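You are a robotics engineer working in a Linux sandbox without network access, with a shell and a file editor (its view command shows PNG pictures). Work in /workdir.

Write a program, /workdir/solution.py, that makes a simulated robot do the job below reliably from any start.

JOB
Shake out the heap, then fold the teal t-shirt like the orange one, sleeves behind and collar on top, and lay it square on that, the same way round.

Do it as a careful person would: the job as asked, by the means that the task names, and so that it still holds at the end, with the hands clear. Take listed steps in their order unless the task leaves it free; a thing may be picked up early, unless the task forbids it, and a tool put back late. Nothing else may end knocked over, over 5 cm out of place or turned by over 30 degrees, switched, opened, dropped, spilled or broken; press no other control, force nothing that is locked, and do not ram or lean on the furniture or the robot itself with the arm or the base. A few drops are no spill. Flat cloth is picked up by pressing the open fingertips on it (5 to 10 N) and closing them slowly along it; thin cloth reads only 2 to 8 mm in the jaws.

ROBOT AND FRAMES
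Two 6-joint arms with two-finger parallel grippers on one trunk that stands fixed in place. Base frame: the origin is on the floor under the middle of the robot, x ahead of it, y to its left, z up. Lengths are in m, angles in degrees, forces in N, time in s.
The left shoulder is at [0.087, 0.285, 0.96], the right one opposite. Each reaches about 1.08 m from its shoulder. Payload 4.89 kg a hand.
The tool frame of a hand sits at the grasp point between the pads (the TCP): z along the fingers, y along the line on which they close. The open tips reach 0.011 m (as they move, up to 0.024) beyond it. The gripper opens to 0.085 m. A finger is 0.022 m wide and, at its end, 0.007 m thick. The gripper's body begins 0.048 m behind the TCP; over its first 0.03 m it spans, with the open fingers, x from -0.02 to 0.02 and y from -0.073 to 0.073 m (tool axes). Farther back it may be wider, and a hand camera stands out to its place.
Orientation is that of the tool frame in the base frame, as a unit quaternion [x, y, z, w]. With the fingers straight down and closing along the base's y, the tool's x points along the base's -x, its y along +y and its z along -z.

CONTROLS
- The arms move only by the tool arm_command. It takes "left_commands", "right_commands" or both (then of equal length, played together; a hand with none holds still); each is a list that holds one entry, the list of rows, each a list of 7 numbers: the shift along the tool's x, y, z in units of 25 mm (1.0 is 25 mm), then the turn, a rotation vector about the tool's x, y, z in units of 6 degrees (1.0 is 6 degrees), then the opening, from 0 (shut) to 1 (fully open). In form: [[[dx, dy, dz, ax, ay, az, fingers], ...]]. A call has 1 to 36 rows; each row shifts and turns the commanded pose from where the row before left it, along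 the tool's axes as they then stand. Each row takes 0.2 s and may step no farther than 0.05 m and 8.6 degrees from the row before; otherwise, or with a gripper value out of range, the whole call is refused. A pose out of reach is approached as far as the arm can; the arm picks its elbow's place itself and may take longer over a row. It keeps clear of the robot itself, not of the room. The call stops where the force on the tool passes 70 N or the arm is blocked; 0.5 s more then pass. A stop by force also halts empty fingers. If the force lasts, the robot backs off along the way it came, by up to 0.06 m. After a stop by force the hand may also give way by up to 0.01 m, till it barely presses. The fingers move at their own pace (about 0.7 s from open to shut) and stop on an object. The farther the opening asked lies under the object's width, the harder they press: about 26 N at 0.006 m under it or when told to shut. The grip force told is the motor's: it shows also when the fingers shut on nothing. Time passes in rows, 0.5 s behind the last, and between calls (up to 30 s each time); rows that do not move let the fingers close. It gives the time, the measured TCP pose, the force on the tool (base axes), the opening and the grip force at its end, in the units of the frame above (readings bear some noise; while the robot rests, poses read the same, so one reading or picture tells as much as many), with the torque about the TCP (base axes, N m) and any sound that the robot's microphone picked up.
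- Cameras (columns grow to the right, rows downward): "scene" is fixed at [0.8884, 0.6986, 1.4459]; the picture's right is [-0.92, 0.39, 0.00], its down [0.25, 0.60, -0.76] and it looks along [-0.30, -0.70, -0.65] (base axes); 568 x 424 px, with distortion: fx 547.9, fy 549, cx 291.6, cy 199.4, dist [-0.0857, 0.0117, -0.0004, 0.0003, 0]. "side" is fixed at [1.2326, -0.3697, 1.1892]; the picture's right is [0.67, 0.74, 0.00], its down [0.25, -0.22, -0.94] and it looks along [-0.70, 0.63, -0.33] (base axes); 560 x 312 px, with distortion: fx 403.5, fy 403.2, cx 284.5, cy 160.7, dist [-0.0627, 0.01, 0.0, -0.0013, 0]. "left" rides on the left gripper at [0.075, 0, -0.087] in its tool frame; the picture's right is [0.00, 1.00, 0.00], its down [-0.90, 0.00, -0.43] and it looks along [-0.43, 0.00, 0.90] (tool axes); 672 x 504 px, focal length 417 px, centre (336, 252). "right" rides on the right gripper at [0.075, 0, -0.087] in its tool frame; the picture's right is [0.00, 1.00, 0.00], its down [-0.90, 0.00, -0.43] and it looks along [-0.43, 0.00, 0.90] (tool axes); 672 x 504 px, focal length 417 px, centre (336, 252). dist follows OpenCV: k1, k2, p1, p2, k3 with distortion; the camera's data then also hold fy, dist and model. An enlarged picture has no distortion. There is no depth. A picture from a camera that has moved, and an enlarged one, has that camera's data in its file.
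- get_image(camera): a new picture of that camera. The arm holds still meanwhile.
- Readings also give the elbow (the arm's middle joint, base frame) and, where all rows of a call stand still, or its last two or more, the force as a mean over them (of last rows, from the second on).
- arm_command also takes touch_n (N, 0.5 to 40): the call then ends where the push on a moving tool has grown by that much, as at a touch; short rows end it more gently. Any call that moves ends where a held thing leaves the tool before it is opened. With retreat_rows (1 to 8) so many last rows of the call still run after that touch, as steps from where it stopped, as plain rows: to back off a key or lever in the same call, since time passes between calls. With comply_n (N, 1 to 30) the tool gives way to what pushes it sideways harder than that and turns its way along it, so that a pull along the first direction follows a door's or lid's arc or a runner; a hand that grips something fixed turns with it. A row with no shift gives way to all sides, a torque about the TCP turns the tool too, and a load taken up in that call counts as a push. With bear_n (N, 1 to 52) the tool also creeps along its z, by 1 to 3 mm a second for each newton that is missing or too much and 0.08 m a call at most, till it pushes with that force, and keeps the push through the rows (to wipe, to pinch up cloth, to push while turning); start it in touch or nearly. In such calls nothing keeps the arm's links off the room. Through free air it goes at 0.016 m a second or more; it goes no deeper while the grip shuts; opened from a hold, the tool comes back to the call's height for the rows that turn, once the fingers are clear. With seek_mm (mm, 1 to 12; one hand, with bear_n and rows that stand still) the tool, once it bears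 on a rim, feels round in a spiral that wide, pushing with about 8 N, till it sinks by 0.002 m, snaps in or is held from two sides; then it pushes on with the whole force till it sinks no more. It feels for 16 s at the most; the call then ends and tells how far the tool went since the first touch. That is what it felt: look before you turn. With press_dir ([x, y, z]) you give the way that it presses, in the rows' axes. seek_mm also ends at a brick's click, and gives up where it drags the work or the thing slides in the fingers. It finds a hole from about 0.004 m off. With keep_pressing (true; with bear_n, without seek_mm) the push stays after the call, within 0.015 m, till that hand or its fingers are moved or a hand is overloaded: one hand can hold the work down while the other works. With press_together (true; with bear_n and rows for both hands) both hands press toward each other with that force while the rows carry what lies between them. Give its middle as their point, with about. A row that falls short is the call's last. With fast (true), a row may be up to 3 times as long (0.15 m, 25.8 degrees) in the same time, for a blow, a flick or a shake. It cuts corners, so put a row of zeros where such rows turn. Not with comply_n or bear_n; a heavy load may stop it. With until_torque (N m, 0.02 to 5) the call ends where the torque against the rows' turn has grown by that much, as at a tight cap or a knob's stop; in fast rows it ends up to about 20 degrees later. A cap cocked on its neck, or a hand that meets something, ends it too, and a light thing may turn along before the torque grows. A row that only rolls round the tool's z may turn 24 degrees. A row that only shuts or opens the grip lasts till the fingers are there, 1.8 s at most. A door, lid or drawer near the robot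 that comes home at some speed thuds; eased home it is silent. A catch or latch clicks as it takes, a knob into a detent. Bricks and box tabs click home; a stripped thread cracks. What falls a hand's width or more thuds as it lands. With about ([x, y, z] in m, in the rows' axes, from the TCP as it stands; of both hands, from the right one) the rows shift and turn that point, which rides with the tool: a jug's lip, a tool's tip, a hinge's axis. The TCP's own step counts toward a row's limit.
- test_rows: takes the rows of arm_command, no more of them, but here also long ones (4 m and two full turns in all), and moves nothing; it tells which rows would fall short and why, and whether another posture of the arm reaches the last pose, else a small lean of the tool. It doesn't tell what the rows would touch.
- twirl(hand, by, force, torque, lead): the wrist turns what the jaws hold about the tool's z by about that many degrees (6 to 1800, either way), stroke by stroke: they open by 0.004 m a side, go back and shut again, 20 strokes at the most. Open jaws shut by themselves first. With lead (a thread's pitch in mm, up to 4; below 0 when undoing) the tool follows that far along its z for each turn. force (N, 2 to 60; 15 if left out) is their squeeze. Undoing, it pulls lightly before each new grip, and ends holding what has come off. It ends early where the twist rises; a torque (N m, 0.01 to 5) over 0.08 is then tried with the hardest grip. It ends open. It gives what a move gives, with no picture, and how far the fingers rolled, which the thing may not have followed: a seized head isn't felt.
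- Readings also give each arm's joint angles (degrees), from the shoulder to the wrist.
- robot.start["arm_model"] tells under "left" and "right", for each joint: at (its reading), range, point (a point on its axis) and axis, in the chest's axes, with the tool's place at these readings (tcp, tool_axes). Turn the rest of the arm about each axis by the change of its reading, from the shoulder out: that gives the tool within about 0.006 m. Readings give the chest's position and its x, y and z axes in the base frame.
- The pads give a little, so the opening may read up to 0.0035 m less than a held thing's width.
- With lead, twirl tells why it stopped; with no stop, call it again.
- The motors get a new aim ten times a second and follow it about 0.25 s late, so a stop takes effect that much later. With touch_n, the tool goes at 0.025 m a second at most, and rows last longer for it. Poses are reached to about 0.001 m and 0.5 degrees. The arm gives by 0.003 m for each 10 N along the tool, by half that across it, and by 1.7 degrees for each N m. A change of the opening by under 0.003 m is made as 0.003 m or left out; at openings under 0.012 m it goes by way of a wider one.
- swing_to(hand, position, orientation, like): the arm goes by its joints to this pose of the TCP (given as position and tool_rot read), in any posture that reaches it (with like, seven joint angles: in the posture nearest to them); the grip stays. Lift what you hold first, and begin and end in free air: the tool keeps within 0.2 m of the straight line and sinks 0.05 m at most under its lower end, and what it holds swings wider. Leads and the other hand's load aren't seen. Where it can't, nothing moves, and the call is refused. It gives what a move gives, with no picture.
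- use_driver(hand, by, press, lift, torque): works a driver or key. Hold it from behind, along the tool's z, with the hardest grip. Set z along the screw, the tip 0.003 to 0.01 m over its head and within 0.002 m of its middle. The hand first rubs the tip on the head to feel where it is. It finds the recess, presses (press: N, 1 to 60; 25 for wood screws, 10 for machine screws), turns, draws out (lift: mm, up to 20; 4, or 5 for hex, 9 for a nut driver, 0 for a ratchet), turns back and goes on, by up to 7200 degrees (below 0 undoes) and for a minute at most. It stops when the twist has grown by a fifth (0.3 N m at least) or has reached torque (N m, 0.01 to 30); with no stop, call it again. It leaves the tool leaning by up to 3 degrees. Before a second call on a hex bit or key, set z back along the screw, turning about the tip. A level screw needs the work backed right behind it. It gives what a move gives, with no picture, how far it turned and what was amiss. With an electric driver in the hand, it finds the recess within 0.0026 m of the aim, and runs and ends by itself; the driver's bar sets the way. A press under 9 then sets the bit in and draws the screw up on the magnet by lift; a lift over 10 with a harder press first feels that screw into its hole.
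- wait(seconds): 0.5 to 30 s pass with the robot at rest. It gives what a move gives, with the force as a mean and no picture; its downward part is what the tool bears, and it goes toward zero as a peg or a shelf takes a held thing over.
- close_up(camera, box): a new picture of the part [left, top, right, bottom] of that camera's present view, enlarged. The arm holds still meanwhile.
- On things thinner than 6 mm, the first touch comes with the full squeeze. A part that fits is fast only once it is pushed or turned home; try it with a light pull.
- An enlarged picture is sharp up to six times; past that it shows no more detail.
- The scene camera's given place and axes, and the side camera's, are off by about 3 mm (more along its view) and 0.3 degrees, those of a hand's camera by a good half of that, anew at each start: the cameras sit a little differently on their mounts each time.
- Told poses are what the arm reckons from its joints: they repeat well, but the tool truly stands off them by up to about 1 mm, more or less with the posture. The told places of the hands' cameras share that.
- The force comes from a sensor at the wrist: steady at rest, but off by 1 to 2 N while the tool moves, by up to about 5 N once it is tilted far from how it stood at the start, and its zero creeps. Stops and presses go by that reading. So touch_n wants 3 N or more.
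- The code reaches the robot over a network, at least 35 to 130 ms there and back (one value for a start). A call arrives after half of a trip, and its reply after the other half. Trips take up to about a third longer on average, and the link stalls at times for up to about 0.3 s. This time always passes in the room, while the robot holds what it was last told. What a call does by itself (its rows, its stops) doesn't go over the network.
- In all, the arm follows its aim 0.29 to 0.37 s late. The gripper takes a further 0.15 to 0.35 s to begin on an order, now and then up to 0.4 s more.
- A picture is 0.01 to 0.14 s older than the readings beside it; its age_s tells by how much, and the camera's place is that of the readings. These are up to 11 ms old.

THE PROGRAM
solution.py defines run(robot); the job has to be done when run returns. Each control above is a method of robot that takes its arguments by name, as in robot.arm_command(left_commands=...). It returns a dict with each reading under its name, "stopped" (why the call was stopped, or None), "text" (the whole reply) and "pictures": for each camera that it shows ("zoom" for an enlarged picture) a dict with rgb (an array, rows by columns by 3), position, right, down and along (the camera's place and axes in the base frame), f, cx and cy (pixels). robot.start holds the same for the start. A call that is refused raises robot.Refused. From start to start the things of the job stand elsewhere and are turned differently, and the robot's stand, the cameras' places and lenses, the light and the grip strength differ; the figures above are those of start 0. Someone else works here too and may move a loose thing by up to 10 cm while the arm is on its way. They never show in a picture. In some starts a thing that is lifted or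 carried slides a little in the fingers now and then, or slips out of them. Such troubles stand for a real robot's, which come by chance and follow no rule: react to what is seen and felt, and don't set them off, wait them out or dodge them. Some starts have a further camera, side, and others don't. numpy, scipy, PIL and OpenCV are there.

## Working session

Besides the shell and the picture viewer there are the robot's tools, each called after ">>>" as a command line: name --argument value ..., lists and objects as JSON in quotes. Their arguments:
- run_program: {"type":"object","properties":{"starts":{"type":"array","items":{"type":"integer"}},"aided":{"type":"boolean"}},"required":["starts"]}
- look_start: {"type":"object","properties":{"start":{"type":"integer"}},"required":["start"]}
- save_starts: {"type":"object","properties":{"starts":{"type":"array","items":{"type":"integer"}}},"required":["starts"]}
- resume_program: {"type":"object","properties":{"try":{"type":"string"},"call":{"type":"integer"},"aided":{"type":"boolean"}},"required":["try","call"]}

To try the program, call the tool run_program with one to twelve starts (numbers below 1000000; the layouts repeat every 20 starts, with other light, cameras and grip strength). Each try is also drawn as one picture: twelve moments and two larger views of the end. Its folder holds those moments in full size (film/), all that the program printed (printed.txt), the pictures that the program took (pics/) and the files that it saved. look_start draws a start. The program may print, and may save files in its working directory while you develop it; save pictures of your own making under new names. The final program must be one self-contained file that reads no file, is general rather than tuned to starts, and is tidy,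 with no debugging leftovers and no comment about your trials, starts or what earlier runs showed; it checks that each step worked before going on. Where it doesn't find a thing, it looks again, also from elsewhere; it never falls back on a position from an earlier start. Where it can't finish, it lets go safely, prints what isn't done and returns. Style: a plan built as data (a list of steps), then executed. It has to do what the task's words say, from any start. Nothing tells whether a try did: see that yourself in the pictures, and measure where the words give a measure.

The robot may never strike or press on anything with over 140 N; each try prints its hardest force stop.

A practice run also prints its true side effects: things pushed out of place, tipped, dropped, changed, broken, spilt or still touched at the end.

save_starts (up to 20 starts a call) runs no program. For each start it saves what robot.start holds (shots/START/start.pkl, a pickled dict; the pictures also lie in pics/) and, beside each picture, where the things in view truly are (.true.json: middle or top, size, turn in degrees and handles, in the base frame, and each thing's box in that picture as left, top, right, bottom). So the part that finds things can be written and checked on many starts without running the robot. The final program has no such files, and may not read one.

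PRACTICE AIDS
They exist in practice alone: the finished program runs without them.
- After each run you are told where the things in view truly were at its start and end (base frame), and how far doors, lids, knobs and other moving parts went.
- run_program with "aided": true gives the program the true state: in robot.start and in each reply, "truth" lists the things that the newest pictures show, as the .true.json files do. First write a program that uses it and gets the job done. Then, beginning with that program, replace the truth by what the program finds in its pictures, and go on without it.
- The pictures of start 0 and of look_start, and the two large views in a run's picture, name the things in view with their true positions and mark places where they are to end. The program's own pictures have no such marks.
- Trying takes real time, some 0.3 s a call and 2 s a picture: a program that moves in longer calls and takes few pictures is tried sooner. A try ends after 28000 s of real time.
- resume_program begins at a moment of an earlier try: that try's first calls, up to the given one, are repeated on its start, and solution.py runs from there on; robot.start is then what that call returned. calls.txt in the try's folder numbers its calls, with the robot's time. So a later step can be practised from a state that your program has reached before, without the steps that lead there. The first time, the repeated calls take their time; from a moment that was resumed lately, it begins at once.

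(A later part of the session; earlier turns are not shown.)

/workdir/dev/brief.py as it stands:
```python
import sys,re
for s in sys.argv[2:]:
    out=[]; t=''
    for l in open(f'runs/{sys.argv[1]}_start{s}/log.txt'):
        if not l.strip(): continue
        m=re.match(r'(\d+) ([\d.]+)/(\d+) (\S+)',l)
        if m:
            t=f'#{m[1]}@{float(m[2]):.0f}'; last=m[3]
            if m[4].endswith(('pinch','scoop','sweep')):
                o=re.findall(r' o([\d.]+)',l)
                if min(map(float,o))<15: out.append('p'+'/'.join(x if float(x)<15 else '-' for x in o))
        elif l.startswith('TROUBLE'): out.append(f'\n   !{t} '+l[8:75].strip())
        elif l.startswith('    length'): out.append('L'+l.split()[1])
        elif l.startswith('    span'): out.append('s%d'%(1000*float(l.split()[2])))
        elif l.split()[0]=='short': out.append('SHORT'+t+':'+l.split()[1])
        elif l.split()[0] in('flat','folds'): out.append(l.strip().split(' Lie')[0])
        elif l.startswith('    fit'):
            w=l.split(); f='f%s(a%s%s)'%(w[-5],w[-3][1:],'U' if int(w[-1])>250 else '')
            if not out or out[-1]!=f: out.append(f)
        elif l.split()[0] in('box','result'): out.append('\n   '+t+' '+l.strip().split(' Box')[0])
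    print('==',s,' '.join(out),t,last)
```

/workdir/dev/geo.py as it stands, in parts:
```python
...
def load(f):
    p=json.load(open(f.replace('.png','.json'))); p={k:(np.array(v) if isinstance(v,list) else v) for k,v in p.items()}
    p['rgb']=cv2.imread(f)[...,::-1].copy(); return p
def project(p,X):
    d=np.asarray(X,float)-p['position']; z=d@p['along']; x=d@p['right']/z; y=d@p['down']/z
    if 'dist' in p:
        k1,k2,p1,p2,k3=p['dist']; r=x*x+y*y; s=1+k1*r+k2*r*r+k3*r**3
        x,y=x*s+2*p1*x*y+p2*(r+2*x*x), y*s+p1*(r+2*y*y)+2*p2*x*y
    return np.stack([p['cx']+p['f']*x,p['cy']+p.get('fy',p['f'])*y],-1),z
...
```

>>> run_program --starts '[2,9,15,4,17,8,11,6,14,7,19,18]' --aided true

```text
start 2: the program ran to its end; ended at 217 s after 94 calls; force stops 0; side effects: te pile was pushed out of place; picture: runs/014_start2/film.png
truly, at the start (base frame, m): teal t-shirt middle [0.799, 0.24, 0.775], its own corners (two of the hem, then the upper outer ends) [[0.718, 0.245, 0.742], [0.794, 0.263, 0.741], [0.816, 0.142, 0.741], [0.738, 0.313, 0.744]], the middle of its top edge [0.89, 0.187, 0.741], 17% lying open; green lead plug middle [0.633, -0.169, 0.746], turned -1.0 degrees; white lead plug middle [0.669, -0.219, 0.746], turned -1.0 degrees; red lead plug middle [0.705, -0.239, 0.746], turned -1.0 degrees; blue lead plug middle [0.777, -0.269, 0.746], turned -1.0 degrees; folded orange t-shirt middle [0.767, 0.633, 0.775], turned -78.0 degrees; black lead plug middle [0.741, -0.329, 0.746], turned -1.0 degrees; folded grey t-shirt middle [0.77, 0.637, 0.754], turned -80.0 degrees; laundry tray middle [0.771, 0.634, 0.746], turned -79.0 degrees
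truly, at the end (base frame, m): teal t-shirt middle [0.742, 0.599, 0.784], its own corners (two of the hem, then the upper outer ends) [[0.765, 0.58, 0.79], [0.791, 0.517, 0.741], [0.769, 0.569, 0.792], [0.818, 0.623, 0.787]], the middle of its top edge [0.871, 0.64, 0.781], 32% lying open; green lead plug middle [0.633, -0.169, 0.746], turned -1.0 degrees; white lead plug middle [0.669, -0.219, 0.746], turned -1.0 degrees; red lead plug middle [0.705, -0.239, 0.746], turned -1.0 degrees; folded orange t-shirt middle [0.739, 0.708, 0.775], turned -79.0 degrees; black lead plug middle [0.741, -0.329, 0.746], turned -1.0 degrees; blue lead plug middle [0.777, -0.269, 0.746], turned -1.0 degrees; folded grey t-shirt middle [0.756, 0.66, 0.754], turned -81.0 degrees; laundry tray middle [0.763, 0.64, 0.746], turned -76.0 degrees

start 9: the program ran to its end; ended at 229 s after 94 calls; force stops 0; side effects: te pile was pushed out of place; picture: runs/014_start9/film.png
truly, at the start (base frame, m): teal t-shirt middle [0.799, 0.24, 0.775], its own corners (two of the hem, then the upper outer ends) [[0.718, 0.245, 0.742], [0.794, 0.263, 0.741], [0.816, 0.142, 0.741], [0.738, 0.313, 0.744]], the middle of its top edge [0.89, 0.187, 0.741], 17% lying open; green lead plug middle [0.633, -0.169, 0.746], turned -1.0 degrees; white lead plug middle [0.669, -0.219, 0.746], turned -1.0 degrees; folded orange t-shirt middle [0.79, 0.661, 0.775], turned -99.0 degrees; red lead plug middle [0.705, -0.239, 0.746], turned -1.0 degrees; folded grey t-shirt middle [0.794, 0.664, 0.754], turned -101.0 degrees; laundry tray middle [0.795, 0.661, 0.746], turned -100.0 degrees; blue lead plug middle [0.777, -0.269, 0.746], turned -1.0 degrees; black lead plug middle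 [0.741, -0.329, 0.746], turned -1.0 degrees
truly, at the end (base frame, m): teal t-shirt middle [0.777, 0.596, 0.776], its own corners (two of the hem, then the upper outer ends) [[0.853, 0.618, 0.792], [0.796, 0.536, 0.742], [0.804, 0.564, 0.763], [0.833, 0.575, 0.78]], the middle of its top edge [0.895, 0.558, 0.761], 26% lying open; green lead plug middle [0.633, -0.169, 0.746], turned -1.0 degrees; white lead plug middle [0.669, -0.219, 0.746], turned -1.0 degrees; red lead plug middle [0.705, -0.239, 0.746], turned -1.0 degrees; black lead plug middle [0.741, -0.329, 0.746], turned -1.0 degrees; blue lead plug middle [0.777, -0.269, 0.746], turned -1.0 degrees; folded grey t-shirt middle [0.823, 0.687, 0.754], turned -110.0 degrees; folded orange t-shirt middle [0.838, 0.741, 0.775], turned -107.0 degrees; laundry tray middle [0.821, 0.673, 0.746], turned -110.0 degrees

start 15: the program ran to its end; ended at 241 s after 94 calls; force stops 0; side effects: none; picture: runs/014_start15/film.png
truly, at the start (base frame, m): teal t-shirt middle [0.799, 0.24, 0.775], its own corners (two of the hem, then the upper outer ends) [[0.718, 0.245, 0.742], [0.794, 0.263, 0.741], [0.816, 0.142, 0.741], [0.738, 0.313, 0.744]], the middle of its top edge [0.89, 0.187, 0.741], 17% lying open; green lead plug middle [0.633, -0.169, 0.746], turned -1.0 degrees; white lead plug middle [0.669, -0.219, 0.746], turned -1.0 degrees; red lead plug middle [0.705, -0.239, 0.746], turned -1.0 degrees; folded orange t-shirt middle [0.787, 0.584, 0.775], turned -100.0 degrees; blue lead plug middle [0.777, -0.269, 0.746], turned -1.0 degrees; black lead plug middle [0.741, -0.329, 0.746], turned -1.0 degrees; folded grey t-shirt middle [0.791, 0.587, 0.754], turned -102.0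 degrees
truly, at the end (base frame, m): teal t-shirt middle [0.75, 0.572, 0.794], its own corners (two of the hem, then the upper outer ends) [[0.815, 0.534, 0.787], [0.779, 0.466, 0.75], [0.773, 0.528, 0.801], [0.817, 0.566, 0.807]], the middle of its top edge [0.883, 0.57, 0.787], 32% lying open; green lead plug middle [0.633, -0.169, 0.746], turned -1.0 degrees; white lead plug middle [0.669, -0.219, 0.746], turned -1.0 degrees; red lead plug middle [0.705, -0.239, 0.746], turned -1.0 degrees; folded orange t-shirt middle [0.781, 0.601, 0.775], turned -100.0 degrees; black lead plug middle [0.741, -0.329, 0.746], turned -1.0 degrees; blue lead plug middle [0.777, -0.269, 0.746], turned -1.0 degrees; folded grey t-shirt middle [0.785, 0.603, 0.754], turned -102.0 degrees; laundry tray middle [0.786, 0.593, 0.746], turned -100.0 degrees

start 4: the program ran to its end; ended at 230 s after 102 calls; force stops 0; side effects: te pile was pushed out of place; picture: runs/014_start4/film.png
truly, at the start (base frame, m): teal t-shirt middle [0.781, 0.22, 0.775], its own corners (two of the hem, then the upper outer ends) [[0.862, 0.215, 0.742], [0.786, 0.197, 0.741], [0.764, 0.318, 0.741], [0.842, 0.147, 0.744]], the middle of its top edge [0.69, 0.273, 0.741], 17% lying open; green lead plug middle [0.633, -0.169, 0.746], turned -1.0 degrees; white lead plug middle [0.669, -0.219, 0.746], turned -1.0 degrees; red lead plug middle [0.705, -0.239, 0.746], turned -1.0 degrees; folded orange t-shirt middle [0.794, 0.573, 0.775], turned -110.0 degrees; folded grey t-shirt middle [0.798, 0.576, 0.754], turned -111.0 degrees; laundry tray middle [0.798, 0.573, 0.746], turned -110.0 degrees; blue lead plug middle [0.777, -0.269, 0.746], turned -1.0 degrees
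truly, at the end (base frame, m): teal t-shirt middle [0.76, 0.559, 0.784], its own corners (two of the hem, then the upper outer ends) [[0.773, 0.549, 0.799], [0.759, 0.45, 0.744], [0.796, 0.51, 0.783], [0.806, 0.536, 0.801]], the middle of its top edge [0.899, 0.53, 0.784], 32% lying open; green lead plug middle [0.633, -0.169, 0.746], turned -1.0 degrees; white lead plug middle [0.669, -0.219, 0.746], turned -1.0 degrees; red lead plug middle [0.705, -0.239, 0.746], turned -1.0 degrees; black lead plug middle [0.741, -0.329, 0.746], turned -1.0 degrees; blue lead plug middle [0.777, -0.269, 0.746], turned -1.0 degrees; folded grey t-shirt middle [0.812, 0.595, 0.754], turned -115.0 degrees; laundry tray middle [0.802, 0.578, 0.746], turned -110.0 degrees; folded orange t-shirt middle [0.834, 0.656, 0.775], turned -117.0 degrees

start 17: the program ran to its end; ended at 309 s after 160 calls; force stops 0; side effects: te tee is still touched; picture: runs/014_start17/film.png
truly, at the start (base frame, m): teal t-shirt middle [0.781, 0.22, 0.775], its own corners (two of the hem, then the upper outer ends) [[0.862, 0.215, 0.742], [0.786, 0.197, 0.741], [0.764, 0.318, 0.741], [0.842, 0.147, 0.744]], the middle of its top edge [0.69, 0.273, 0.741], 17% lying open; folded orange t-shirt middle [0.788, 0.551, 0.775], turned -103.0 degrees; green lead plug middle [0.633, -0.169, 0.746], turned -1.0 degrees; folded grey t-shirt middle [0.792, 0.554, 0.754], turned -105.0 degrees; laundry tray middle [0.792, 0.551, 0.746], turned -104.0 degrees; white lead plug middle [0.669, -0.219, 0.746], turned -1.0 degrees; red lead plug middle [0.705, -0.239, 0.746], turned -1.0 degrees
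truly, at the end (base frame, m): teal t-shirt middle [0.708, 0.125, 0.74], its own corners (two of the hem, then the upper outer ends) [[0.761, 0.056, 0.755], [0.554, -0.081, 0.658], [0.605, 0.275, 0.741], [0.98, 0.171, 0.746]], the middle of its top edge [0.749, 0.319, 0.744], 71% lying open; folded orange t-shirt middle [0.788, 0.551, 0.775], turned -103.0 degrees; laundry tray middle [0.792, 0.551, 0.746], turned -104.0 degrees; folded grey t-shirt middle [0.792, 0.554, 0.754], turned -105.0 degrees

start 8: the program ran to its end; ended at 212 s after 91 calls; force stops 0; side effects: none; picture: runs/014_start8/film.png
truly, at the start (base frame, m): teal t-shirt middle [0.781, 0.22, 0.775], its own corners (two of the hem, then the upper outer ends) [[0.862, 0.215, 0.742], [0.786, 0.197, 0.741], [0.764, 0.318, 0.741], [0.842, 0.147, 0.744]], the middle of its top edge [0.69, 0.273, 0.741], 17% lying open; green lead plug middle [0.633, -0.169, 0.746], turned -1.0 degrees; white lead plug middle [0.669, -0.219, 0.746], turned -1.0 degrees; red lead plug middle [0.705, -0.239, 0.746], turned -1.0 degrees; blue lead plug middle [0.777, -0.269, 0.746], turned -1.0 degrees; folded orange t-shirt middle [0.805, 0.593, 0.775], turned -82.0 degrees; black lead plug middle [0.741, -0.329, 0.746], turned -1.0 degrees; folded grey t-shirt middle [0.808, 0.597, 0.754], turned -83.0 degrees; laundry tray middle [0.809, 0.594, 0.746], turned -83.0 degrees
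truly, at the end (base frame, m): teal t-shirt middle [0.788, -0.025, 0.753], its own corners (two of the hem, then the upper outer ends) [[0.832, 0.02, 0.741], [0.839, -0.066, 0.741], [0.844, -0.034, 0.754], [0.826, -0.038, 0.761]], the middle of its top edge [0.909, 0.002, 0.743], 31% lying open; green lead plug middle [0.633, -0.169, 0.746], turned -1.0 degrees; white lead plug middle [0.669, -0.219, 0.746], turned -1.0 degrees; red lead plug middle [0.705, -0.239, 0.746], turned -1.0 degrees; blue lead plug middle [0.777, -0.269, 0.746], turned -1.0 degrees; black lead plug middle [0.741, -0.329, 0.746], turned -1.0 degrees

start 11: the program ran to its end; ended at 277 s after 98 calls; force stops 0; side effects: none; picture: runs/014_start11/film.png
truly, at the start (base frame, m): teal t-shirt middle [0.799, 0.24, 0.775], its own corners (two of the hem, then the upper outer ends) [[0.718, 0.245, 0.742], [0.794, 0.263, 0.741], [0.816, 0.142, 0.741], [0.738, 0.313, 0.744]], the middle of its top edge [0.89, 0.187, 0.741], 17% lying open; green lead plug middle [0.633, -0.169, 0.746], turned -1.0 degrees; white lead plug middle [0.669, -0.219, 0.746], turned -1.0 degrees; red lead plug middle [0.705, -0.239, 0.746], turned -1.0 degrees; folded orange t-shirt middle [0.786, 0.628, 0.775], turned -103.0 degrees; folded grey t-shirt middle [0.79, 0.631, 0.754], turned -105.0 degrees; laundry tray middle [0.79, 0.628, 0.746], turned -104.0 degrees; blue lead plug middle [0.777, -0.269, 0.746], turned -1.0 degrees; black lead plug middle [0.741, -0.329, 0.746], turned -1.0 degrees
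truly, at the end (base frame, m): teal t-shirt middle [0.73, -0.023, 0.754], its own corners (two of the hem, then the upper outer ends) [[0.694, 0.019, 0.742], [0.741, -0.118, 0.741], [0.771, -0.022, 0.754], [0.778, -0.062, 0.756]], the middle of its top edge [0.861, -0.02, 0.742], 30% lying open; green lead plug middle [0.633, -0.169, 0.746], turned -1.0 degrees; white lead plug middle [0.669, -0.219, 0.746], turned -1.0 degrees; red lead plug middle [0.705, -0.239, 0.746], turned -1.0 degrees; blue lead plug middle [0.777, -0.269, 0.746], turned -1.0 degrees; black lead plug middle [0.741, -0.329, 0.746], turned -1.0 degrees

start 6: the program ran to its end; ended at 306 s after 122 calls; force stops 0; side effects: te tee is still touched; picture: runs/014_start6/film.png
truly, at the start (base frame, m): teal t-shirt middle [0.781, 0.22, 0.775], its own corners (two of the hem, then the upper outer ends) [[0.862, 0.215, 0.742], [0.786, 0.197, 0.741], [0.764, 0.318, 0.741], [0.842, 0.147, 0.744]], the middle of its top edge [0.69, 0.273, 0.741], 17% lying open; green lead plug middle [0.633, -0.169, 0.746], turned -1.0 degrees; white lead plug middle [0.669, -0.219, 0.746], turned -1.0 degrees; red lead plug middle [0.705, -0.239, 0.746], turned -1.0 degrees; blue lead plug middle [0.777, -0.269, 0.746], turned -1.0 degrees; black lead plug middle [0.741, -0.329, 0.746], turned -1.0 degrees; folded orange t-shirt middle [0.79, 0.581, 0.775], turned -73.0 degrees; folded grey t-shirt middle [0.792, 0.586, 0.754], turned -75.0 degrees
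truly, at the end (base frame, m): teal t-shirt middle [0.826, -0.021, 0.752], its own corners (two of the hem, then the upper outer ends) [[0.838, 0.043, 0.741], [0.839, -0.066, 0.741], [0.876, -0.016, 0.754], [0.875, -0.035, 0.763]], the middle of its top edge [0.943, 0.021, 0.742], 30% lying open; red lead plug middle [0.705, -0.239, 0.746], turned -1.0 degrees; blue lead plug middle [0.777, -0.269, 0.746], turned -1.0 degrees; white lead plug middle [0.669, -0.219, 0.746], turned -1.0 degrees; green lead plug middle [0.633, -0.169, 0.746], turned -1.0 degrees; black lead plug middle [0.741, -0.329, 0.746], turned -1.0 degrees

start 14: the program ran to its end; ended at 308 s after 105 calls; force stops 0; side effects: te tray was pushed out of place; picture: runs/014_start14/film.png
truly, at the start (base frame, m): teal t-shirt middle [0.799, 0.24, 0.775], its own corners (two of the hem, then the upper outer ends) [[0.718, 0.245, 0.742], [0.794, 0.263, 0.741], [0.816, 0.142, 0.741], [0.738, 0.313, 0.744]], the middle of its top edge [0.89, 0.187, 0.741], 17% lying open; green lead plug middle [0.633, -0.169, 0.746], turned -1.0 degrees; white lead plug middle [0.669, -0.219, 0.746], turned -1.0 degrees; red lead plug middle [0.705, -0.239, 0.746], turned -1.0 degrees; folded orange t-shirt middle [0.786, 0.61, 0.775], turned -78.0 degrees; folded grey t-shirt middle [0.788, 0.614, 0.754], turned -79.0 degrees; laundry tray middle [0.789, 0.612, 0.746], turned -79.0 degrees; blue lead plug middle [0.777, -0.269, 0.746], turned -1.0 degrees; black lead plug middle [0.741, -0.329, 0.746], turned -1.0 degrees
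truly, at the end (base frame, m): teal t-shirt middle [0.808, -0.023, 0.754], its own corners (two of the hem, then the upper outer ends) [[0.804, 0.049, 0.741], [0.883, -0.084, 0.757], [0.86, -0.016, 0.76], [0.836, -0.043, 0.77]], the middle of its top edge [0.926, 0.014, 0.742], 30% lying open; folded orange t-shirt middle [0.779, 0.25, 0.775], turned -80.0 degrees; folded grey t-shirt middle [0.782, 0.254, 0.754], turned -82.0 degrees; laundry tray middle [0.783, 0.251, 0.746], turned -81.0 degrees; green lead plug middle [0.633, -0.169, 0.746], turned -1.0 degrees; white lead plug middle [0.669, -0.219, 0.746], turned -1.0 degrees; red lead plug middle [0.705, -0.239, 0.746], turned -1.0 degrees; black lead plug middle [0.741, -0.329, 0.746], turned -1.0 degrees; blue lead plug middle [0.777, -0.269, 0.746], turned -1.0 degrees

start 7: the program ran to its end; ended at 272 s after 108 calls; force stops 0; side effects: te pile was pushed out of place; picture: runs/014_start7/film.png
truly, at the start (base frame, m): teal t-shirt middle [0.799, 0.24, 0.775], its own corners (two of the hem, then the upper outer ends) [[0.718, 0.245, 0.742], [0.794, 0.263, 0.741], [0.816, 0.142, 0.741], [0.738, 0.313, 0.744]], the middle of its top edge [0.89, 0.188, 0.741], 17% lying open; green lead plug middle [0.633, -0.169, 0.746], turned -1.0 degrees; white lead plug middle [0.669, -0.219, 0.746], turned -1.0 degrees; red lead plug middle [0.705, -0.239, 0.746], turned -1.0 degrees; blue lead plug middle [0.777, -0.269, 0.746], turned -1.0 degrees; black lead plug middle [0.741, -0.329, 0.746], turned -1.0 degrees; folded orange t-shirt middle [0.788, 0.628, 0.775], turned -116.0 degrees; folded grey t-shirt middle [0.792, 0.63, 0.754], turned -118.0 degrees; laundry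 tray middle [0.792, 0.627, 0.746], turned -117.0 degrees
truly, at the end (base frame, m): teal t-shirt middle [0.76, 0.618, 0.786], its own corners (two of the hem, then the upper outer ends) [[0.798, 0.593, 0.782], [0.758, 0.548, 0.78], [0.801, 0.595, 0.789], [0.786, 0.582, 0.79]], the middle of its top edge [0.884, 0.545, 0.78], 30% lying open; green lead plug middle [0.633, -0.169, 0.746], turned -1.0 degrees; white lead plug middle [0.669, -0.219, 0.746], turned -1.0 degrees; red lead plug middle [0.705, -0.239, 0.746], turned -1.0 degrees; black lead plug middle [0.741, -0.329, 0.746], turned -1.0 degrees; blue lead plug middle [0.777, -0.269, 0.746], turned -1.0 degrees; folded grey t-shirt middle [0.814, 0.64, 0.754], turned -121.0 degrees; laundry tray middle [0.805, 0.622, 0.746], turned -116.0 degrees; folded orange t-shirt middle [0.844, 0.698, 0.775], turned -121.0 degrees

start 19: the program ran to its end; ended at 281 s after 116 calls; force stops 0; side effects: te tray was pushed out of place; te pile was pushed out of place; picture: runs/014_start19/film.png
truly, at the start (base frame, m): teal t-shirt middle [0.799, 0.24, 0.775], its own corners (two of the hem, then the upper outer ends) [[0.718, 0.245, 0.742], [0.794, 0.263, 0.741], [0.816, 0.142, 0.741], [0.738, 0.313, 0.744]], the middle of its top edge [0.89, 0.187, 0.741], 17% lying open; green lead plug middle [0.633, -0.169, 0.746], turned -1.0 degrees; folded orange t-shirt middle [0.803, 0.536, 0.775], turned -62.0 degrees; white lead plug middle [0.669, -0.219, 0.746], turned -1.0 degrees; folded grey t-shirt middle [0.804, 0.541, 0.754], turned -63.0 degrees; laundry tray middle [0.806, 0.538, 0.746], turned -63.0 degrees; red lead plug middle [0.705, -0.239, 0.746], turned -1.0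 degrees; blue lead plug middle [0.777, -0.269, 0.746], turned -1.0 degrees; black lead plug middle [0.741, -0.329, 0.746], turned -1.0 degrees
truly, at the end (base frame, m): teal t-shirt middle [0.781, 0.452, 0.778], its own corners (two of the hem, then the upper outer ends) [[0.817, 0.539, 0.787], [0.824, 0.431, 0.768], [0.813, 0.497, 0.77], [0.837, 0.445, 0.772]], the middle of its top edge [0.89, 0.529, 0.765], 26% lying open; green lead plug middle [0.633, -0.169, 0.746], turned -1.0 degrees; white lead plug middle [0.669, -0.219, 0.746], turned -1.0 degrees; folded orange t-shirt middle [0.714, 0.585, 0.775], turned -56.0 degrees; red lead plug middle [0.705, -0.239, 0.746], turned -1.0 degrees; folded grey t-shirt middle [0.745, 0.539, 0.754], turned -61.0 degrees; laundry tray middle [0.754, 0.526, 0.746], turned -60.0 degrees; black lead plug middle [0.741, -0.329, 0.746], turned -1.0 degrees; blue lead plug middle [0.777, -0.269, 0.746], turned -1.0 degrees

start 18: the program ran to its end; ended at 305 s after 142 calls; force stops 0; side effects: te tee is still touched; picture: runs/014_start18/film.png
truly, at the start (base frame, m): teal t-shirt middle [0.781, 0.22, 0.775], its own corners (two of the hem, then the upper outer ends) [[0.862, 0.215, 0.742], [0.786, 0.197, 0.741], [0.764, 0.318, 0.741], [0.842, 0.147, 0.744]], the middle of its top edge [0.69, 0.273, 0.741], 17% lying open; folded orange t-shirt middle [0.785, 0.611, 0.775], turned -108.0 degrees; green lead plug middle [0.633, -0.169, 0.746], turned -1.0 degrees; folded grey t-shirt middle [0.79, 0.614, 0.754], turned -110.0 degrees; laundry tray middle [0.789, 0.611, 0.746], turned -109.0 degrees; white lead plug middle [0.669, -0.219, 0.746], turned -1.0 degrees; red lead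 plug middle [0.705, -0.239, 0.746], turned -1.0 degrees; blue lead plug middle [0.777, -0.269, 0.746], turned -1.0 degrees; black lead plug middle [0.741, -0.329, 0.746], turned -1.0 degrees
truly, at the end (base frame, m): teal t-shirt middle [0.781, -0.082, 0.752], its own corners (two of the hem, then the upper outer ends) [[0.666, -0.046, 0.742], [0.821, -0.093, 0.741], [0.771, -0.024, 0.741], [0.815, -0.046, 0.762]], the middle of its top edge [0.775, 0.042, 0.743], 29% lying open; blue lead plug middle [0.777, -0.269, 0.746], turned -1.0 degrees; red lead plug middle [0.705, -0.239, 0.746], turned -1.0 degrees; green lead plug middle [0.633, -0.169, 0.746], turned -1.0 degrees; white lead plug middle [0.669, -0.219, 0.746], turned -1.0 degrees; black lead plug middle [0.741, -0.329, 0.746], turned -1.0 degrees; wiring chart middle [1.016, -0.5, 0.873], turned -90.0 degrees
```

```bash
cd /workdir; python3 dev/brief.py 014 2 9 15 4 17 8 11 6 14 7 19 18; python3 mine/o2.py 014 'see_folded|result' 0.36 0.0015 2:-6,-5,-4,-3,-2,-1 9:-6,-5,-4,-3,-2,-1 15:-6,-5,-4,-3,-2,-1 4:-6,-5,-4,-3,-2,-1 7:-6,-5,-4,-3,-2,-1
```

```text
== 2 L0.242 L0.463 f1.8(a.107) p3.2/2.3 s401 f-0.8(a.138) flat 9.0 [0.41  0.01  0.051] p3.7/6.0 s376 f1.3(a.144U) flat 1.1 [0.463 0.007 0.007] f1.3(a.144U) flat 1.1 [0.463 0.007 0.007] p3.7/3.9 s435 folds 0.002 [-0.005  0.166] [0.014 0.478] [0.02  0.482] p3.7/3.7 
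   #56@138 box [0.759, 0.132, 90.0, 0.474, 0.212, 0.974] p6.0/7.6 
   #62@160 box [0.76, -0.063, 92.0, 0.244, 0.254, 0.901] SHORT#65@169:0.008 
   #67@172 box [0.81, -0.021, 11.314, 0.241, 0.249, 0.89] 
   #76@189 box [0.81, -0.022, 12.432, 0.243, 0.249, 0.89] p3.9/5.3 
   #86@204 result [-0.01, -0.015, -14.0, 0.232, 0.276, 0.852] 
   #91@215 result [-0.016, -0.007, -8.5, 0.236, 0.264, 0.854] #93@217 2859
== 9 L0.234 L0.463 f0.9(a.107) p3.2/3.2 s404 f-1.0(a.14) flat 4.3 [0.434 0.018 0.043] p3.6/7.6 s404 f2.1(a.148U) flat 1.0 [0.475 0.007 0.01 ] f2.1(a.148U) flat 1.0 [0.475 0.007 0.01 ] p6.5/8.3 s445 folds 0.002 [-0.003  0.165] [0.013 0.479] [0.019 0.479] p6.8/6.8 
   #56@146 box [0.761, 0.122, 90.0, 0.474, 0.208, 0.982] p5.0/7.6 
   #62@168 box [0.771, -0.064, 90.0, 0.246, 0.232, 0.943] 
   #67@181 box [0.742, -0.026, -4.572, 0.243, 0.234, 0.919] 
   #76@199 box [0.743, -0.028, -3.665, 0.243, 0.234, 0.922] p7.2/7.6 
   #86@215 result [-0.006, -0.009, -3.0, 0.238, 0.235, 0.9] 
   #91@228 result [0.005, -0.063, -8.0, 0.244, 0.203, 0.867] #93@229 2951
== 15 L0.241 L0.465 f0.6(a.101) p3.2/2.8 s384 f-0.5(a.135) flat 2.7 [0.422 0.013 0.028] p3.2/3.7 s398 f2.5(a.159U) flat 0.8 [0.48  0.012 0.012] f2.5(a.159U) flat 0.8 [0.48  0.012 0.012] p3.7/7.6 s438 folds 0.002 [-0.007  0.171] [0.01  0.486] [0.019 0.487] p3.7/5.3 
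   #56@156 box [0.761, 0.125, 89.5, 0.485, 0.217, 0.964] p6.4/6.4 
   #62@180 box [0.763, -0.068, 89.0, 0.241, 0.257, 0.895] 
   #67@194 box [0.743, -0.029, 0.108, 0.24, 0.256, 0.879] 
   #76@210 box [0.743, -0.03, -0.235, 0.24, 0.258, 0.871] p4.8/5.5 
   #86@227 result [-0.007, -0.014, -8.0, 0.235, 0.275, 0.862] 
   #91@239 result [-0.014, -0.006, -5.5, 0.236, 0.27, 0.86] #93@241 2922
== 4 L0.215 L0.453 fnone(a.092) 
   !#24@44 Trouble('no sleeve lies free') p3.7/- L0.47 f-0.7(a.104U) p3.3/3.0 s386 f1.3(a.144U) flat 1.0 [0.458 0.011 0.022] f1.3(a.144U) flat 1.0 [0.458 0.011 0.022] p3.7/3.7 s437 folds 0.002 [-0.007  0.171] [0.014 0.483] [0.02  0.487] p3.7/4.1 
   #64@151 box [0.761, 0.12, 88.5, 0.479, 0.213, 0.96] p7.0/5.6 
   #70@169 box [0.762, -0.069, 88.5, 0.249, 0.245, 0.913] 
   #75@182 box [0.742, -0.026, -2.992, 0.244, 0.243, 0.896] 
   #84@199 box [0.743, -0.03, -0.216, 0.245, 0.243, 0.891] p5.9/8.1 
   #94@216 result [-0.01, -0.013, -9.5, 0.238, 0.264, 0.874] 
   #99@228 result [-0.006, -0.015, -10.0, 0.239, 0.264, 0.856] #101@230 2795
== 17 L0.222 L0.369 L0.337 fnone(a.041U) 
   !#32@54 Trouble('no sleeve lies free') p4.0/- L0.354 L0.407 L0.379 fnone(a.062) 
   !#65@113 Trouble('no sleeve lies free') p2.4/- L0.499 fnone(a.083) 
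   !#82@147 Trouble('no sleeve lies free') p3.2/- L0.448 L0.423 L0.452 fnone(a.067) 
   !#115@209 Trouble('no sleeve lies free') p4.0/- L0.438 L0.435 L0.442 f3.2(a.101) p4.0/2.4 s373 f0.4(a.132) flat 9.0 [0.374 0.042 0.082] p3.6/3.2 
   !#160@309 TimeUp() #160@309 3842
== 8 L0.216 L0.381 L0.418 f1.9(a.073) 
   !#32@52 Trouble('the shirt lies bunched') p3.6/- L0.465 f3.0(a.104) p3.6/3.6 s393 f-0.1(a.148) flat 0.6 [0.466 0.019 0.04 ] p3.6/3.9 s404 f0.3(a.158U) flat 0.3 [0.476 0.004 0.006] f0.3(a.158U) flat 0.3 [0.476 0.004 0.006] p3.1/3.6 s439 folds 0.001 [-0.012  0.17 ] [0.012 0.481] [0.02  0.486] p3.6/3.1 
   #81@184 box [0.766, 0.121, 89.5, 0.476, 0.21, 0.976] p6.5/5.7 
   #87@202 box [0.78, -0.067, 89.0, 0.245, 0.239, 0.927] 
   !#91@212 Trouble('stopped in row 2 (right hand): the held thing left the too #91@212 2758
== 11 L0.245 L0.466 f0.9(a.114) p2.8/2.0 s388 f0.0(a.14) flat 9.0 [0.392 0.03  0.06 ] p3.2/8.0 s302 f8.2(a.13U) flat 8.1 [0.402 0.011 0.027] p5.2/3.2 p4.1/3.6 s425 f2.7(a.155) flat 0.1 [0.477 0.005 0.005] p3.2/3.6 s402 f1.7(a.161U) flat 1.2 [0.456 0.012 0.014] f1.7(a.161U) flat 1.2 [0.456 0.012 0.014] p3.2/3.6 s442 folds 0.001 [-0.007  0.163] [0.013 0.485] [0.014 0.484] p3.6/3.2 
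   #82@221 box [0.775, 0.117, 91.5, 0.477, 0.213, 0.963] p7.1/3.2 
   #88@243 box [0.778, 0.122, 92.0, 0.441, 0.218, 0.943] p8.0/3.2 
   #94@266 box [0.798, -0.071, 90.0, 0.244, 0.238, 0.935] 
   !#98@277 Trouble('stopped in row 2 (right hand): the held thing left the too #98@277 3393
== 6 L0.221 L0.381 L0.396 fnone(a.059U) 
   !#32@55 Trouble('no sleeve lies free') p3.2/- L0.46 f10.8(a.112) p6.8/2.4 s385 f-0.0(a.141) flat 7.7 [0.415 0.017 0.029] p2.7/7.7 s325 f-0.3(a.147U) flat 2.2 [0.459 0.018 0.027] p3.2/2.7 p3.6/3.2 s426 f2.4(a.147) flat 0.4 [0.481 0.003 0.005] p3.2/4.1 s394 f2.2(a.158U) flat 0.3 [0.474 0.004 0.004] f2.2(a.158U) flat 0.3 [0.474 0.004 0.004] p3.2/3.2 s440 folds 0.001 [-0.011  0.165] [0.012 0.478] [0.018 0.482] p4.1/3.2 
   #107@259 box [0.761, 0.125, 91.0, 0.479, 0.212, 0.968] p5.6/6.5 
   #113@276 box [0.764, 0.123, 91.5, 0.448, 0.219, 0.939] p4.4/6.8 
   #119@297 box [0.78, -0.072, 90.5, 0.244, 0.246, 0.929] 
   !#122@306 TimeUp() #122@306 3753
== 14 L0.245 L0.466 f1.9(a.107) p3.2/3.7 s403 f0.4(a.145) flat 4.0 [0.439 0.016 0.036] p2.8/4.4 s404 f4.8(a.151U) flat 3.2 [0.47  0.006 0.011] p4.8/5.5 p3.7/6.0 s432 f0.6(a.152) flat 0.6 [0.485 0.005 0.006] p3.2/5.3 s401 f1.7(a.158U) flat 0.1 [0.459 0.005 0.008] f1.7(a.158U) flat 0.1 [0.459 0.005 0.008] p3.2/5.5 s444 folds 0.002 [-0.006  0.165] [0.01 0.48] [0.019 0.488] p5.3/5.5 
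   #82@242 box [0.761, 0.118, 90.0, 0.482, 0.212, 0.967] p3.9/8.5 
   #88@262 box [0.765, 0.114, 91.5, 0.458, 0.218, 0.937] p5.3/6.4 
   #94@282 box [0.781, -0.073, 90.0, 0.237, 0.248, 0.904] 
   #99@295 box [0.817, -0.022, 9.157, 0.232, 0.245, 0.909] 
   !#105@308 TimeUp() #105@308 3442
== 7 L0.245 L0.471 f1.2(a.096) p3.2/2.4 s373 f0.7(a.117) flat 9.0 [0.324 0.044 0.117] p6.8/3.2 p4.0/4.0 s394 f11.6(a.151U) flat 1.1 [0.474 0.003 0.005] f11.6(a.151U) flat 1.1 [0.474 0.003 0.005] p3.6/8.4 s446 folds 0.001 [0.01  0.173] [0.005 0.481] [0.025 0.483] p6.8/7.6 
   #64@175 box [0.764, 0.123, 89.5, 0.481, 0.212, 0.965] p5.6/4.0 
   #70@192 box [0.769, 0.152, 90.5, 0.387, 0.214, 0.95] p6.0/6.8 
   #76@213 box [0.79, -0.071, 90.0, 0.24, 0.23, 0.94] 
   #81@226 box [0.746, -0.029, -5.593, 0.239, 0.229, 0.925] 
   #90@243 box [0.747, -0.029, -5.695, 0.24, 0.229, 0.922] p4.0/8.0 
   #100@258 result [-0.009, -0.012, -7.0, 0.239, 0.226, 0.939] 
   #105@270 result [0.003, -0.016, -5.5, 0.237, 0.229, 0.933] #107@272 3137
== 19 L0.239 L0.442 L0.455 f1.5(a.101) p3.6/2.5 s346 f0.8(a.111) flat 9.0 [0.333 0.028 0.124] p3.2/3.2 p4.0/3.6 s422 f2.1(a.149U) flat 0.4 [0.479 0.002 0.005] f2.1(a.149U) flat 0.4 [0.479 0.002 0.005] p3.2/6.1 s438 folds 0.001 [-0.003  0.172] [0.011 0.483] [0.023 0.483] p3.6/4.3 
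   #72@189 box [0.764, 0.131, 89.0, 0.479, 0.211, 0.977] p5.0/4.7 
   #78@206 box [0.769, 0.163, 90.0, 0.376, 0.212, 0.976] p6.5/6.1 
   #84@228 box [0.779, -0.051, 90.0, 0.244, 0.224, 0.945] 
   #89@239 box [0.847, -0.018, 17.619, 0.242, 0.223, 0.93] 
   #98@253 box [0.848, -0.019, 18.262, 0.241, 0.222, 0.934] p9.7/8.3 
   #108@268 result [-0.002, -0.003, -4.0, 0.242, 0.206, 0.901] 
   #113@279 result [-0.049, -0.055, 3.0, 0.239, 0.174, 0.881] #115@281 3370
== 18 L0.218 L0.365 L0.369 f5.9(a.06) 
   !#32@52 Trouble('the shirt lies bunched') p4.0/- L0.333 L0.402 L0.346 fnone(a.04) 
   !#65@112 Trouble('no sleeve lies free') p-/0.0 SHORT#72@134:0.021 
   !#73@136 Missed('the fingers shut on no cloth') p3.2/- L0.313 L0.422 L0.441 f1.2(a.088) p3.2/2.5 s405 f8.9(a.158U) flat 1.6 [0.465 0.003 0.003] f8.9(a.158U) flat 1.6 [0.465 0.003 0.003] p3.2/3.5 s449 folds 0.001 [-0.008  0.168] [0.014 0.484] [0.025 0.489] p3.2/3.2 
   #128@260 box [0.759, 0.109, 90.5, 0.479, 0.214, 0.969] p6.7/7.3 
   #134@280 box [0.76, 0.124, 92.0, 0.419, 0.223, 0.929] p5.5/6.5 
   #140@302 box [0.779, -0.067, 90.5, 0.239, 0.24, 0.925] 
   !#142@305 TimeUp() #142@305 3798
```

View /workdir/mine/m.png

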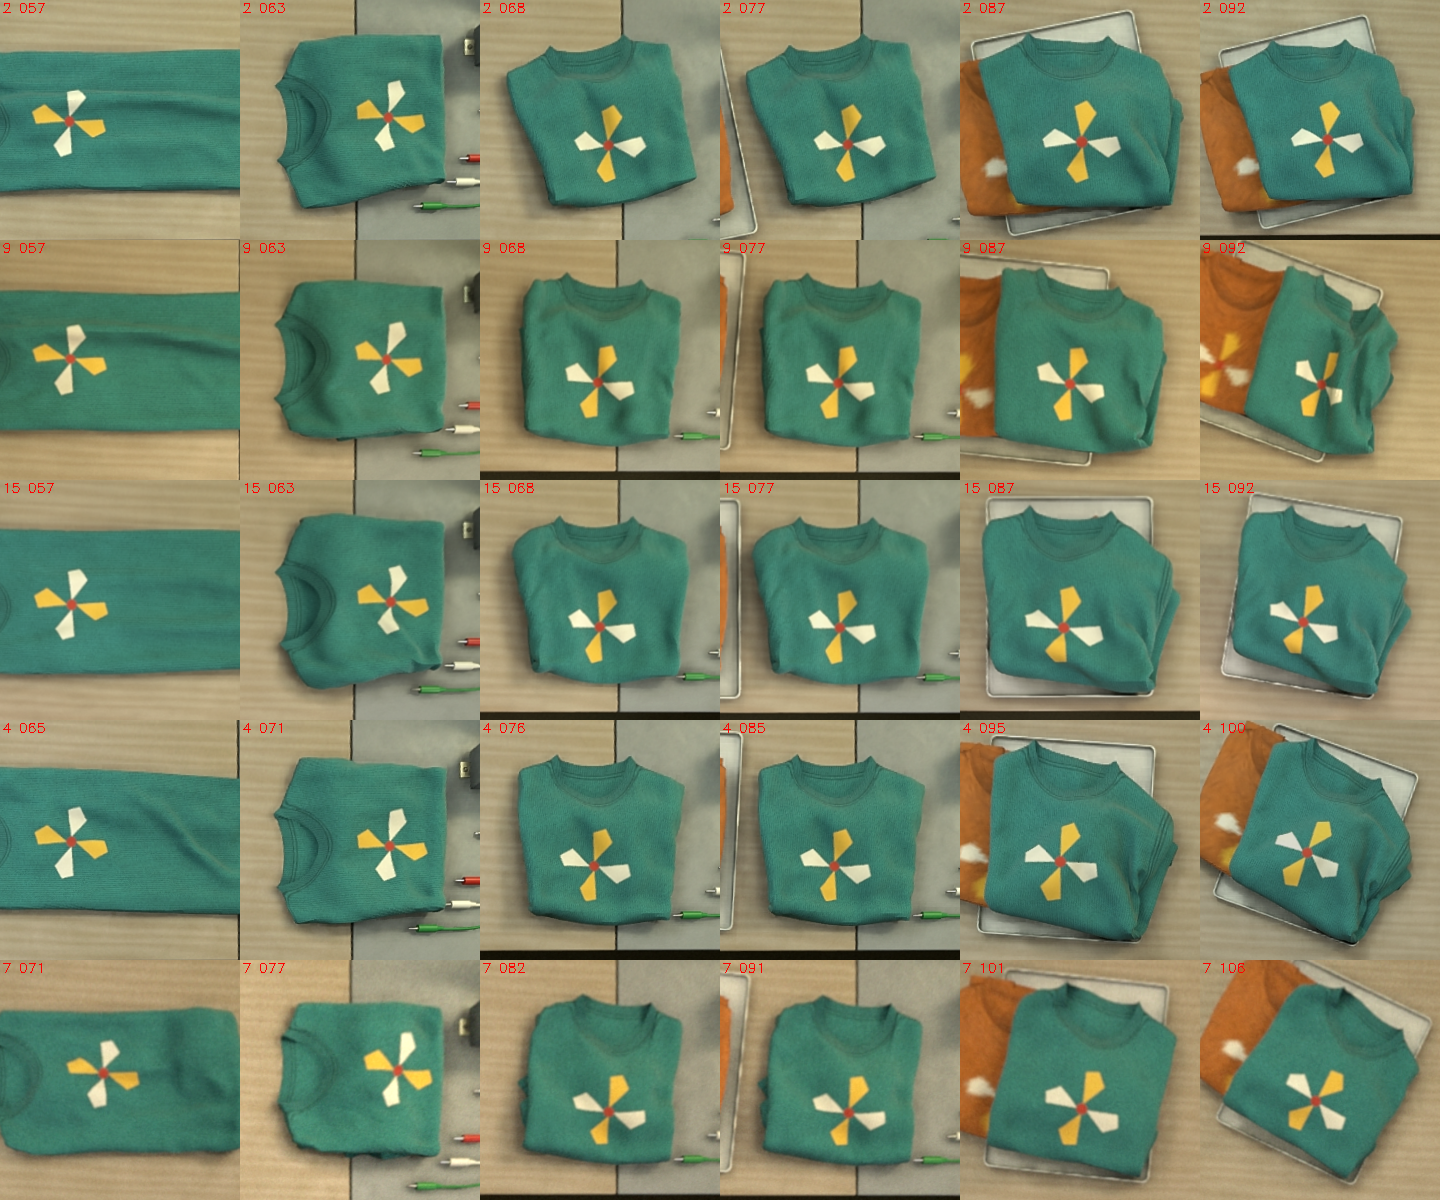

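```bash
cd /workdir; python3 - <<'E'
import cv2,glob,numpy as np,sys
sys.path.insert(0,'dev'); import geo
rows=[]
for s in (2,9,15,4,7,19):
    ims=[]
    for f in sorted(glob.glob(f'runs/014_start{s}/c*scene.png')):
        p=geo.load(f); c=geo.project(p,[0.77,0.15,0.79])[0]
        x,y=int(c[0]),int(c[1]); im=np.pad(p['rgb'][...,::-1],((200,200),(200,200),(0,0)))[y+200-100:y+200+100,x+200-130:x+200+130]
        im=cv2.resize(im,None,fx=1.45,fy=1.45,interpolation=cv2.INTER_CUBIC); cv2.putText(im,f'{s} '+f.split('/')[-1][:4],(2,12),0,.45,(0,0,255),1); ims.append(im)
    rows.append(np.hstack(ims[:3]))
cv2.imwrite('mine/m.png',np.vstack(rows[:4]))
E
for s in 2 15 7; do grep -E 'sweep|lay_on|return' runs/014_start$s/log.txt | cut -c1-150; done
```

```text
2 {'tuck': 0, 'half': 0.24, 'inset': 0.022, 'gap': 0.042, 'v': 0.04, 'sweep': 0.05, 'over': 0, 'rise': 0.045, 'brush': 0.03, 'press': 5, 'lean': 38}
78 192.2/2544 sweep.come_down | L 866,104,766 o50.4 F0,-1,2 | R 698,51,769 o50.4 F2,-1,-2 
79 195.3/2600 lay_on_pile.sweep | L 871,78,766 o3.9 F0,1,4 | R 710,28,766 o5.3 F1,1,6 
80 execute.lay_on_pile PIC scene [[[0.836, 0.005, 0.742], [0.854, -0.074, 0.741], [0.849, -0.037, 0.751], [0.879, -0.023, 0.75]], [0.932, -0.016, 0.74
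81 197.7/2678 lay_on_pile.carry | L 848,214,828 o3.9 F0,-1,1 | R 684,162,825 o5.3 F2,-2,-3 
82 execute.lay_on_pile PIC scene [[[0.816, 0.089, 0.75], [0.823, 0.034, 0.742], [0.819, 0.075, 0.753], [0.848, 0.103, 0.776]], [0.901, 0.12, 0.766], 0
83 199.7/2733 lay_on_pile.carry | L 826,351,824 o3.9 F0,0,1 | R 658,300,822 o5.3 F3,-2,-3 
84 execute.lay_on_pile PIC scene [[[0.771, 0.195, 0.793], [0.795, 0.124, 0.741], [0.775, 0.184, 0.796], [0.825, 0.239, 0.786]], [0.878, 0.253, 0.783],
85 201.9/2766 lay_on_pile.let_go | L 820,380,873 o29.9 F0,0,1 | R 652,328,872 o29.9 F3,-2,-3 
88 205.8/2773 return_pile.push_tray | L 768,83,914 o85.1 F0,0,0 | R 550,-200,997 o85.1 F0,0,0 
90 213.6/2853 return_pile.push_tray | L 770,470,893 o85.1 F0,0,0 | R 550,-200,996 o85.1 F0,0,0 
93 217.0/2859 return_pile.side_view | L 538,632,1026 o85.1 F-2,1,0 | R 550,-199,1001 o85.1 F0,0,0 
94 return_pile.side_view PIC left [[[0.765, 0.58, 0.79], [0.791, 0.517, 0.741], [0.769, 0.569, 0.792], [0.818, 0.623, 0.787]], [0.871, 0.64, 0.781], 0
15 {'tuck': 0, 'half': 0.24, 'inset': 0.02, 'gap': 0.042, 'v': 0.03, 'sweep': 0.04, 'over': 0, 'rise': 0.06, 'brush': 0.03, 'press': 5, 'lean': 38}
78 213.3/2654 sweep.come_down | L 834,87,767 o40.5 F0,0,2 | R 652,74,769 o40.7 F-1,-2,2 
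79 216.4/2712 lay_on_pile.sweep | L 834,67,766 o4.8 F-2,4,6 | R 653,54,770 o5.5 F0,1,6 
80 execute.lay_on_pile PIC scene [[[0.785, 0.019, 0.741], [0.791, -0.079, 0.748], [0.788, -0.047, 0.749], [0.793, -0.023, 0.757]], [0.862, -0.028, 0.7
81 219.0/2757 lay_on_pile.carry | L 834,203,843 o4.8 F0,0,1 | R 652,190,841 o5.3 F0,-2,-1 
82 execute.lay_on_pile PIC scene [[[0.823, 0.106, 0.748], [0.776, 0.043, 0.747], [0.776, 0.076, 0.749], [0.792, 0.093, 0.777]], [0.857, 0.108, 0.78], 
83 221.2/2797 lay_on_pile.carry | L 834,342,822 o4.8 F0,0,1 | R 648,327,822 o5.3 F0,-2,1 
84 execute.lay_on_pile PIC scene [[[0.789, 0.193, 0.787], [0.765, 0.119, 0.75], [0.749, 0.18, 0.802], [0.787, 0.227, 0.806]], [0.851, 0.243, 0.787], 0
85 224.2/2830 lay_on_pile.let_go | L 834,372,872 o29.7 F0,0,2 | R 648,357,872 o29.9 F0,-1,0 
88 229.2/2837 return_pile.push_tray | L 726,78,914 o84.9 F0,0,0 | R 551,-199,999 o85.1 F0,0,0 
90 236.9/2915 return_pile.push_tray | L 732,431,895 o84.9 F0,0,1 | R 552,-199,1000 o85.1 F0,0,0 
93 240.9/2922 return_pile.side_view | L 560,584,1027 o84.9 F0,1,2 | R 549,-201,1000 o85.1 F0,0,0 
94 return_pile.side_view PIC left [[[0.815, 0.534, 0.787], [0.779, 0.466, 0.75], [0.773, 0.528, 0.801], [0.817, 0.566, 0.807]], [0.883, 0.57, 0.787], 
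7 {'tuck': 0.1, 'half': 0.236, 'inset': 0.022, 'gap': 0.046, 'v': 0.05, 'sweep': 0.05, 'over': 0, 'rise': 0.045, 'brush': 0.03, 'press': 5, 'lean': 38
92 245.8/2907 sweep.come_down | L 827,55,766 o49.6 F0,1,0 | R 665,73,769 o50.0 F0,0,3 
93 248.8/2957 lay_on_pile.sweep | L 824,29,766 o4.0 F1,2,5 | R 663,49,770 o8.0 F1,2,6 
94 execute.lay_on_pile PIC scene [[[0.775, 0.047, 0.744], [0.748, -0.076, 0.762], [0.775, -0.006, 0.741], [0.763, -0.04, 0.749]], [0.868, -0.059, 0.74
95 250.9/2991 lay_on_pile.carry | L 835,164,828 o4.0 F0,0,-1 | R 672,184,826 o7.6 F0,-2,0 
96 execute.lay_on_pile PIC scene [[[0.783, 0.107, 0.752], [0.754, 0.047, 0.763], [0.779, 0.11, 0.761], [0.768, 0.083, 0.758]], [0.871, 0.075, 0.766], 
97 253.0/3026 lay_on_pile.carry | L 846,300,822 o4.0 F0,0,-1 | R 678,322,823 o7.6 F1,-2,2 
98 execute.lay_on_pile PIC scene [[[0.78, 0.22, 0.782], [0.761, 0.165, 0.783], [0.782, 0.223, 0.79], [0.774, 0.206, 0.79]], [0.881, 0.208, 0.778], 0.8
99 255.1/3053 lay_on_pile.let_go | L 850,330,871 o30.0 F1,0,-2 | R 682,353,872 o30.4 F0,-1,0 
102 259.6/3064 return_pile.push_tray | L 756,78,914 o85.2 F1,1,-1 | R 549,-200,1001 o85.2 F0,0,0 
104 267.7/3131 return_pile.push_tray | L 717,482,893 o85.2 F0,0,-2 | R 549,-199,1001 o85.2 F0,0,0 
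107 271.6/3137 return_pile.side_view | L 558,627,1027 o85.2 F0,1,-1 | R 550,-201,1000 o85.2 F1,0,0 
108 return_pile.side_view PIC left [[[0.798, 0.593, 0.782], [0.758, 0.548, 0.78], [0.801, 0.595, 0.789], [0.786, 0.582, 0.79]], [0.884, 0.545, 0.78], 
```

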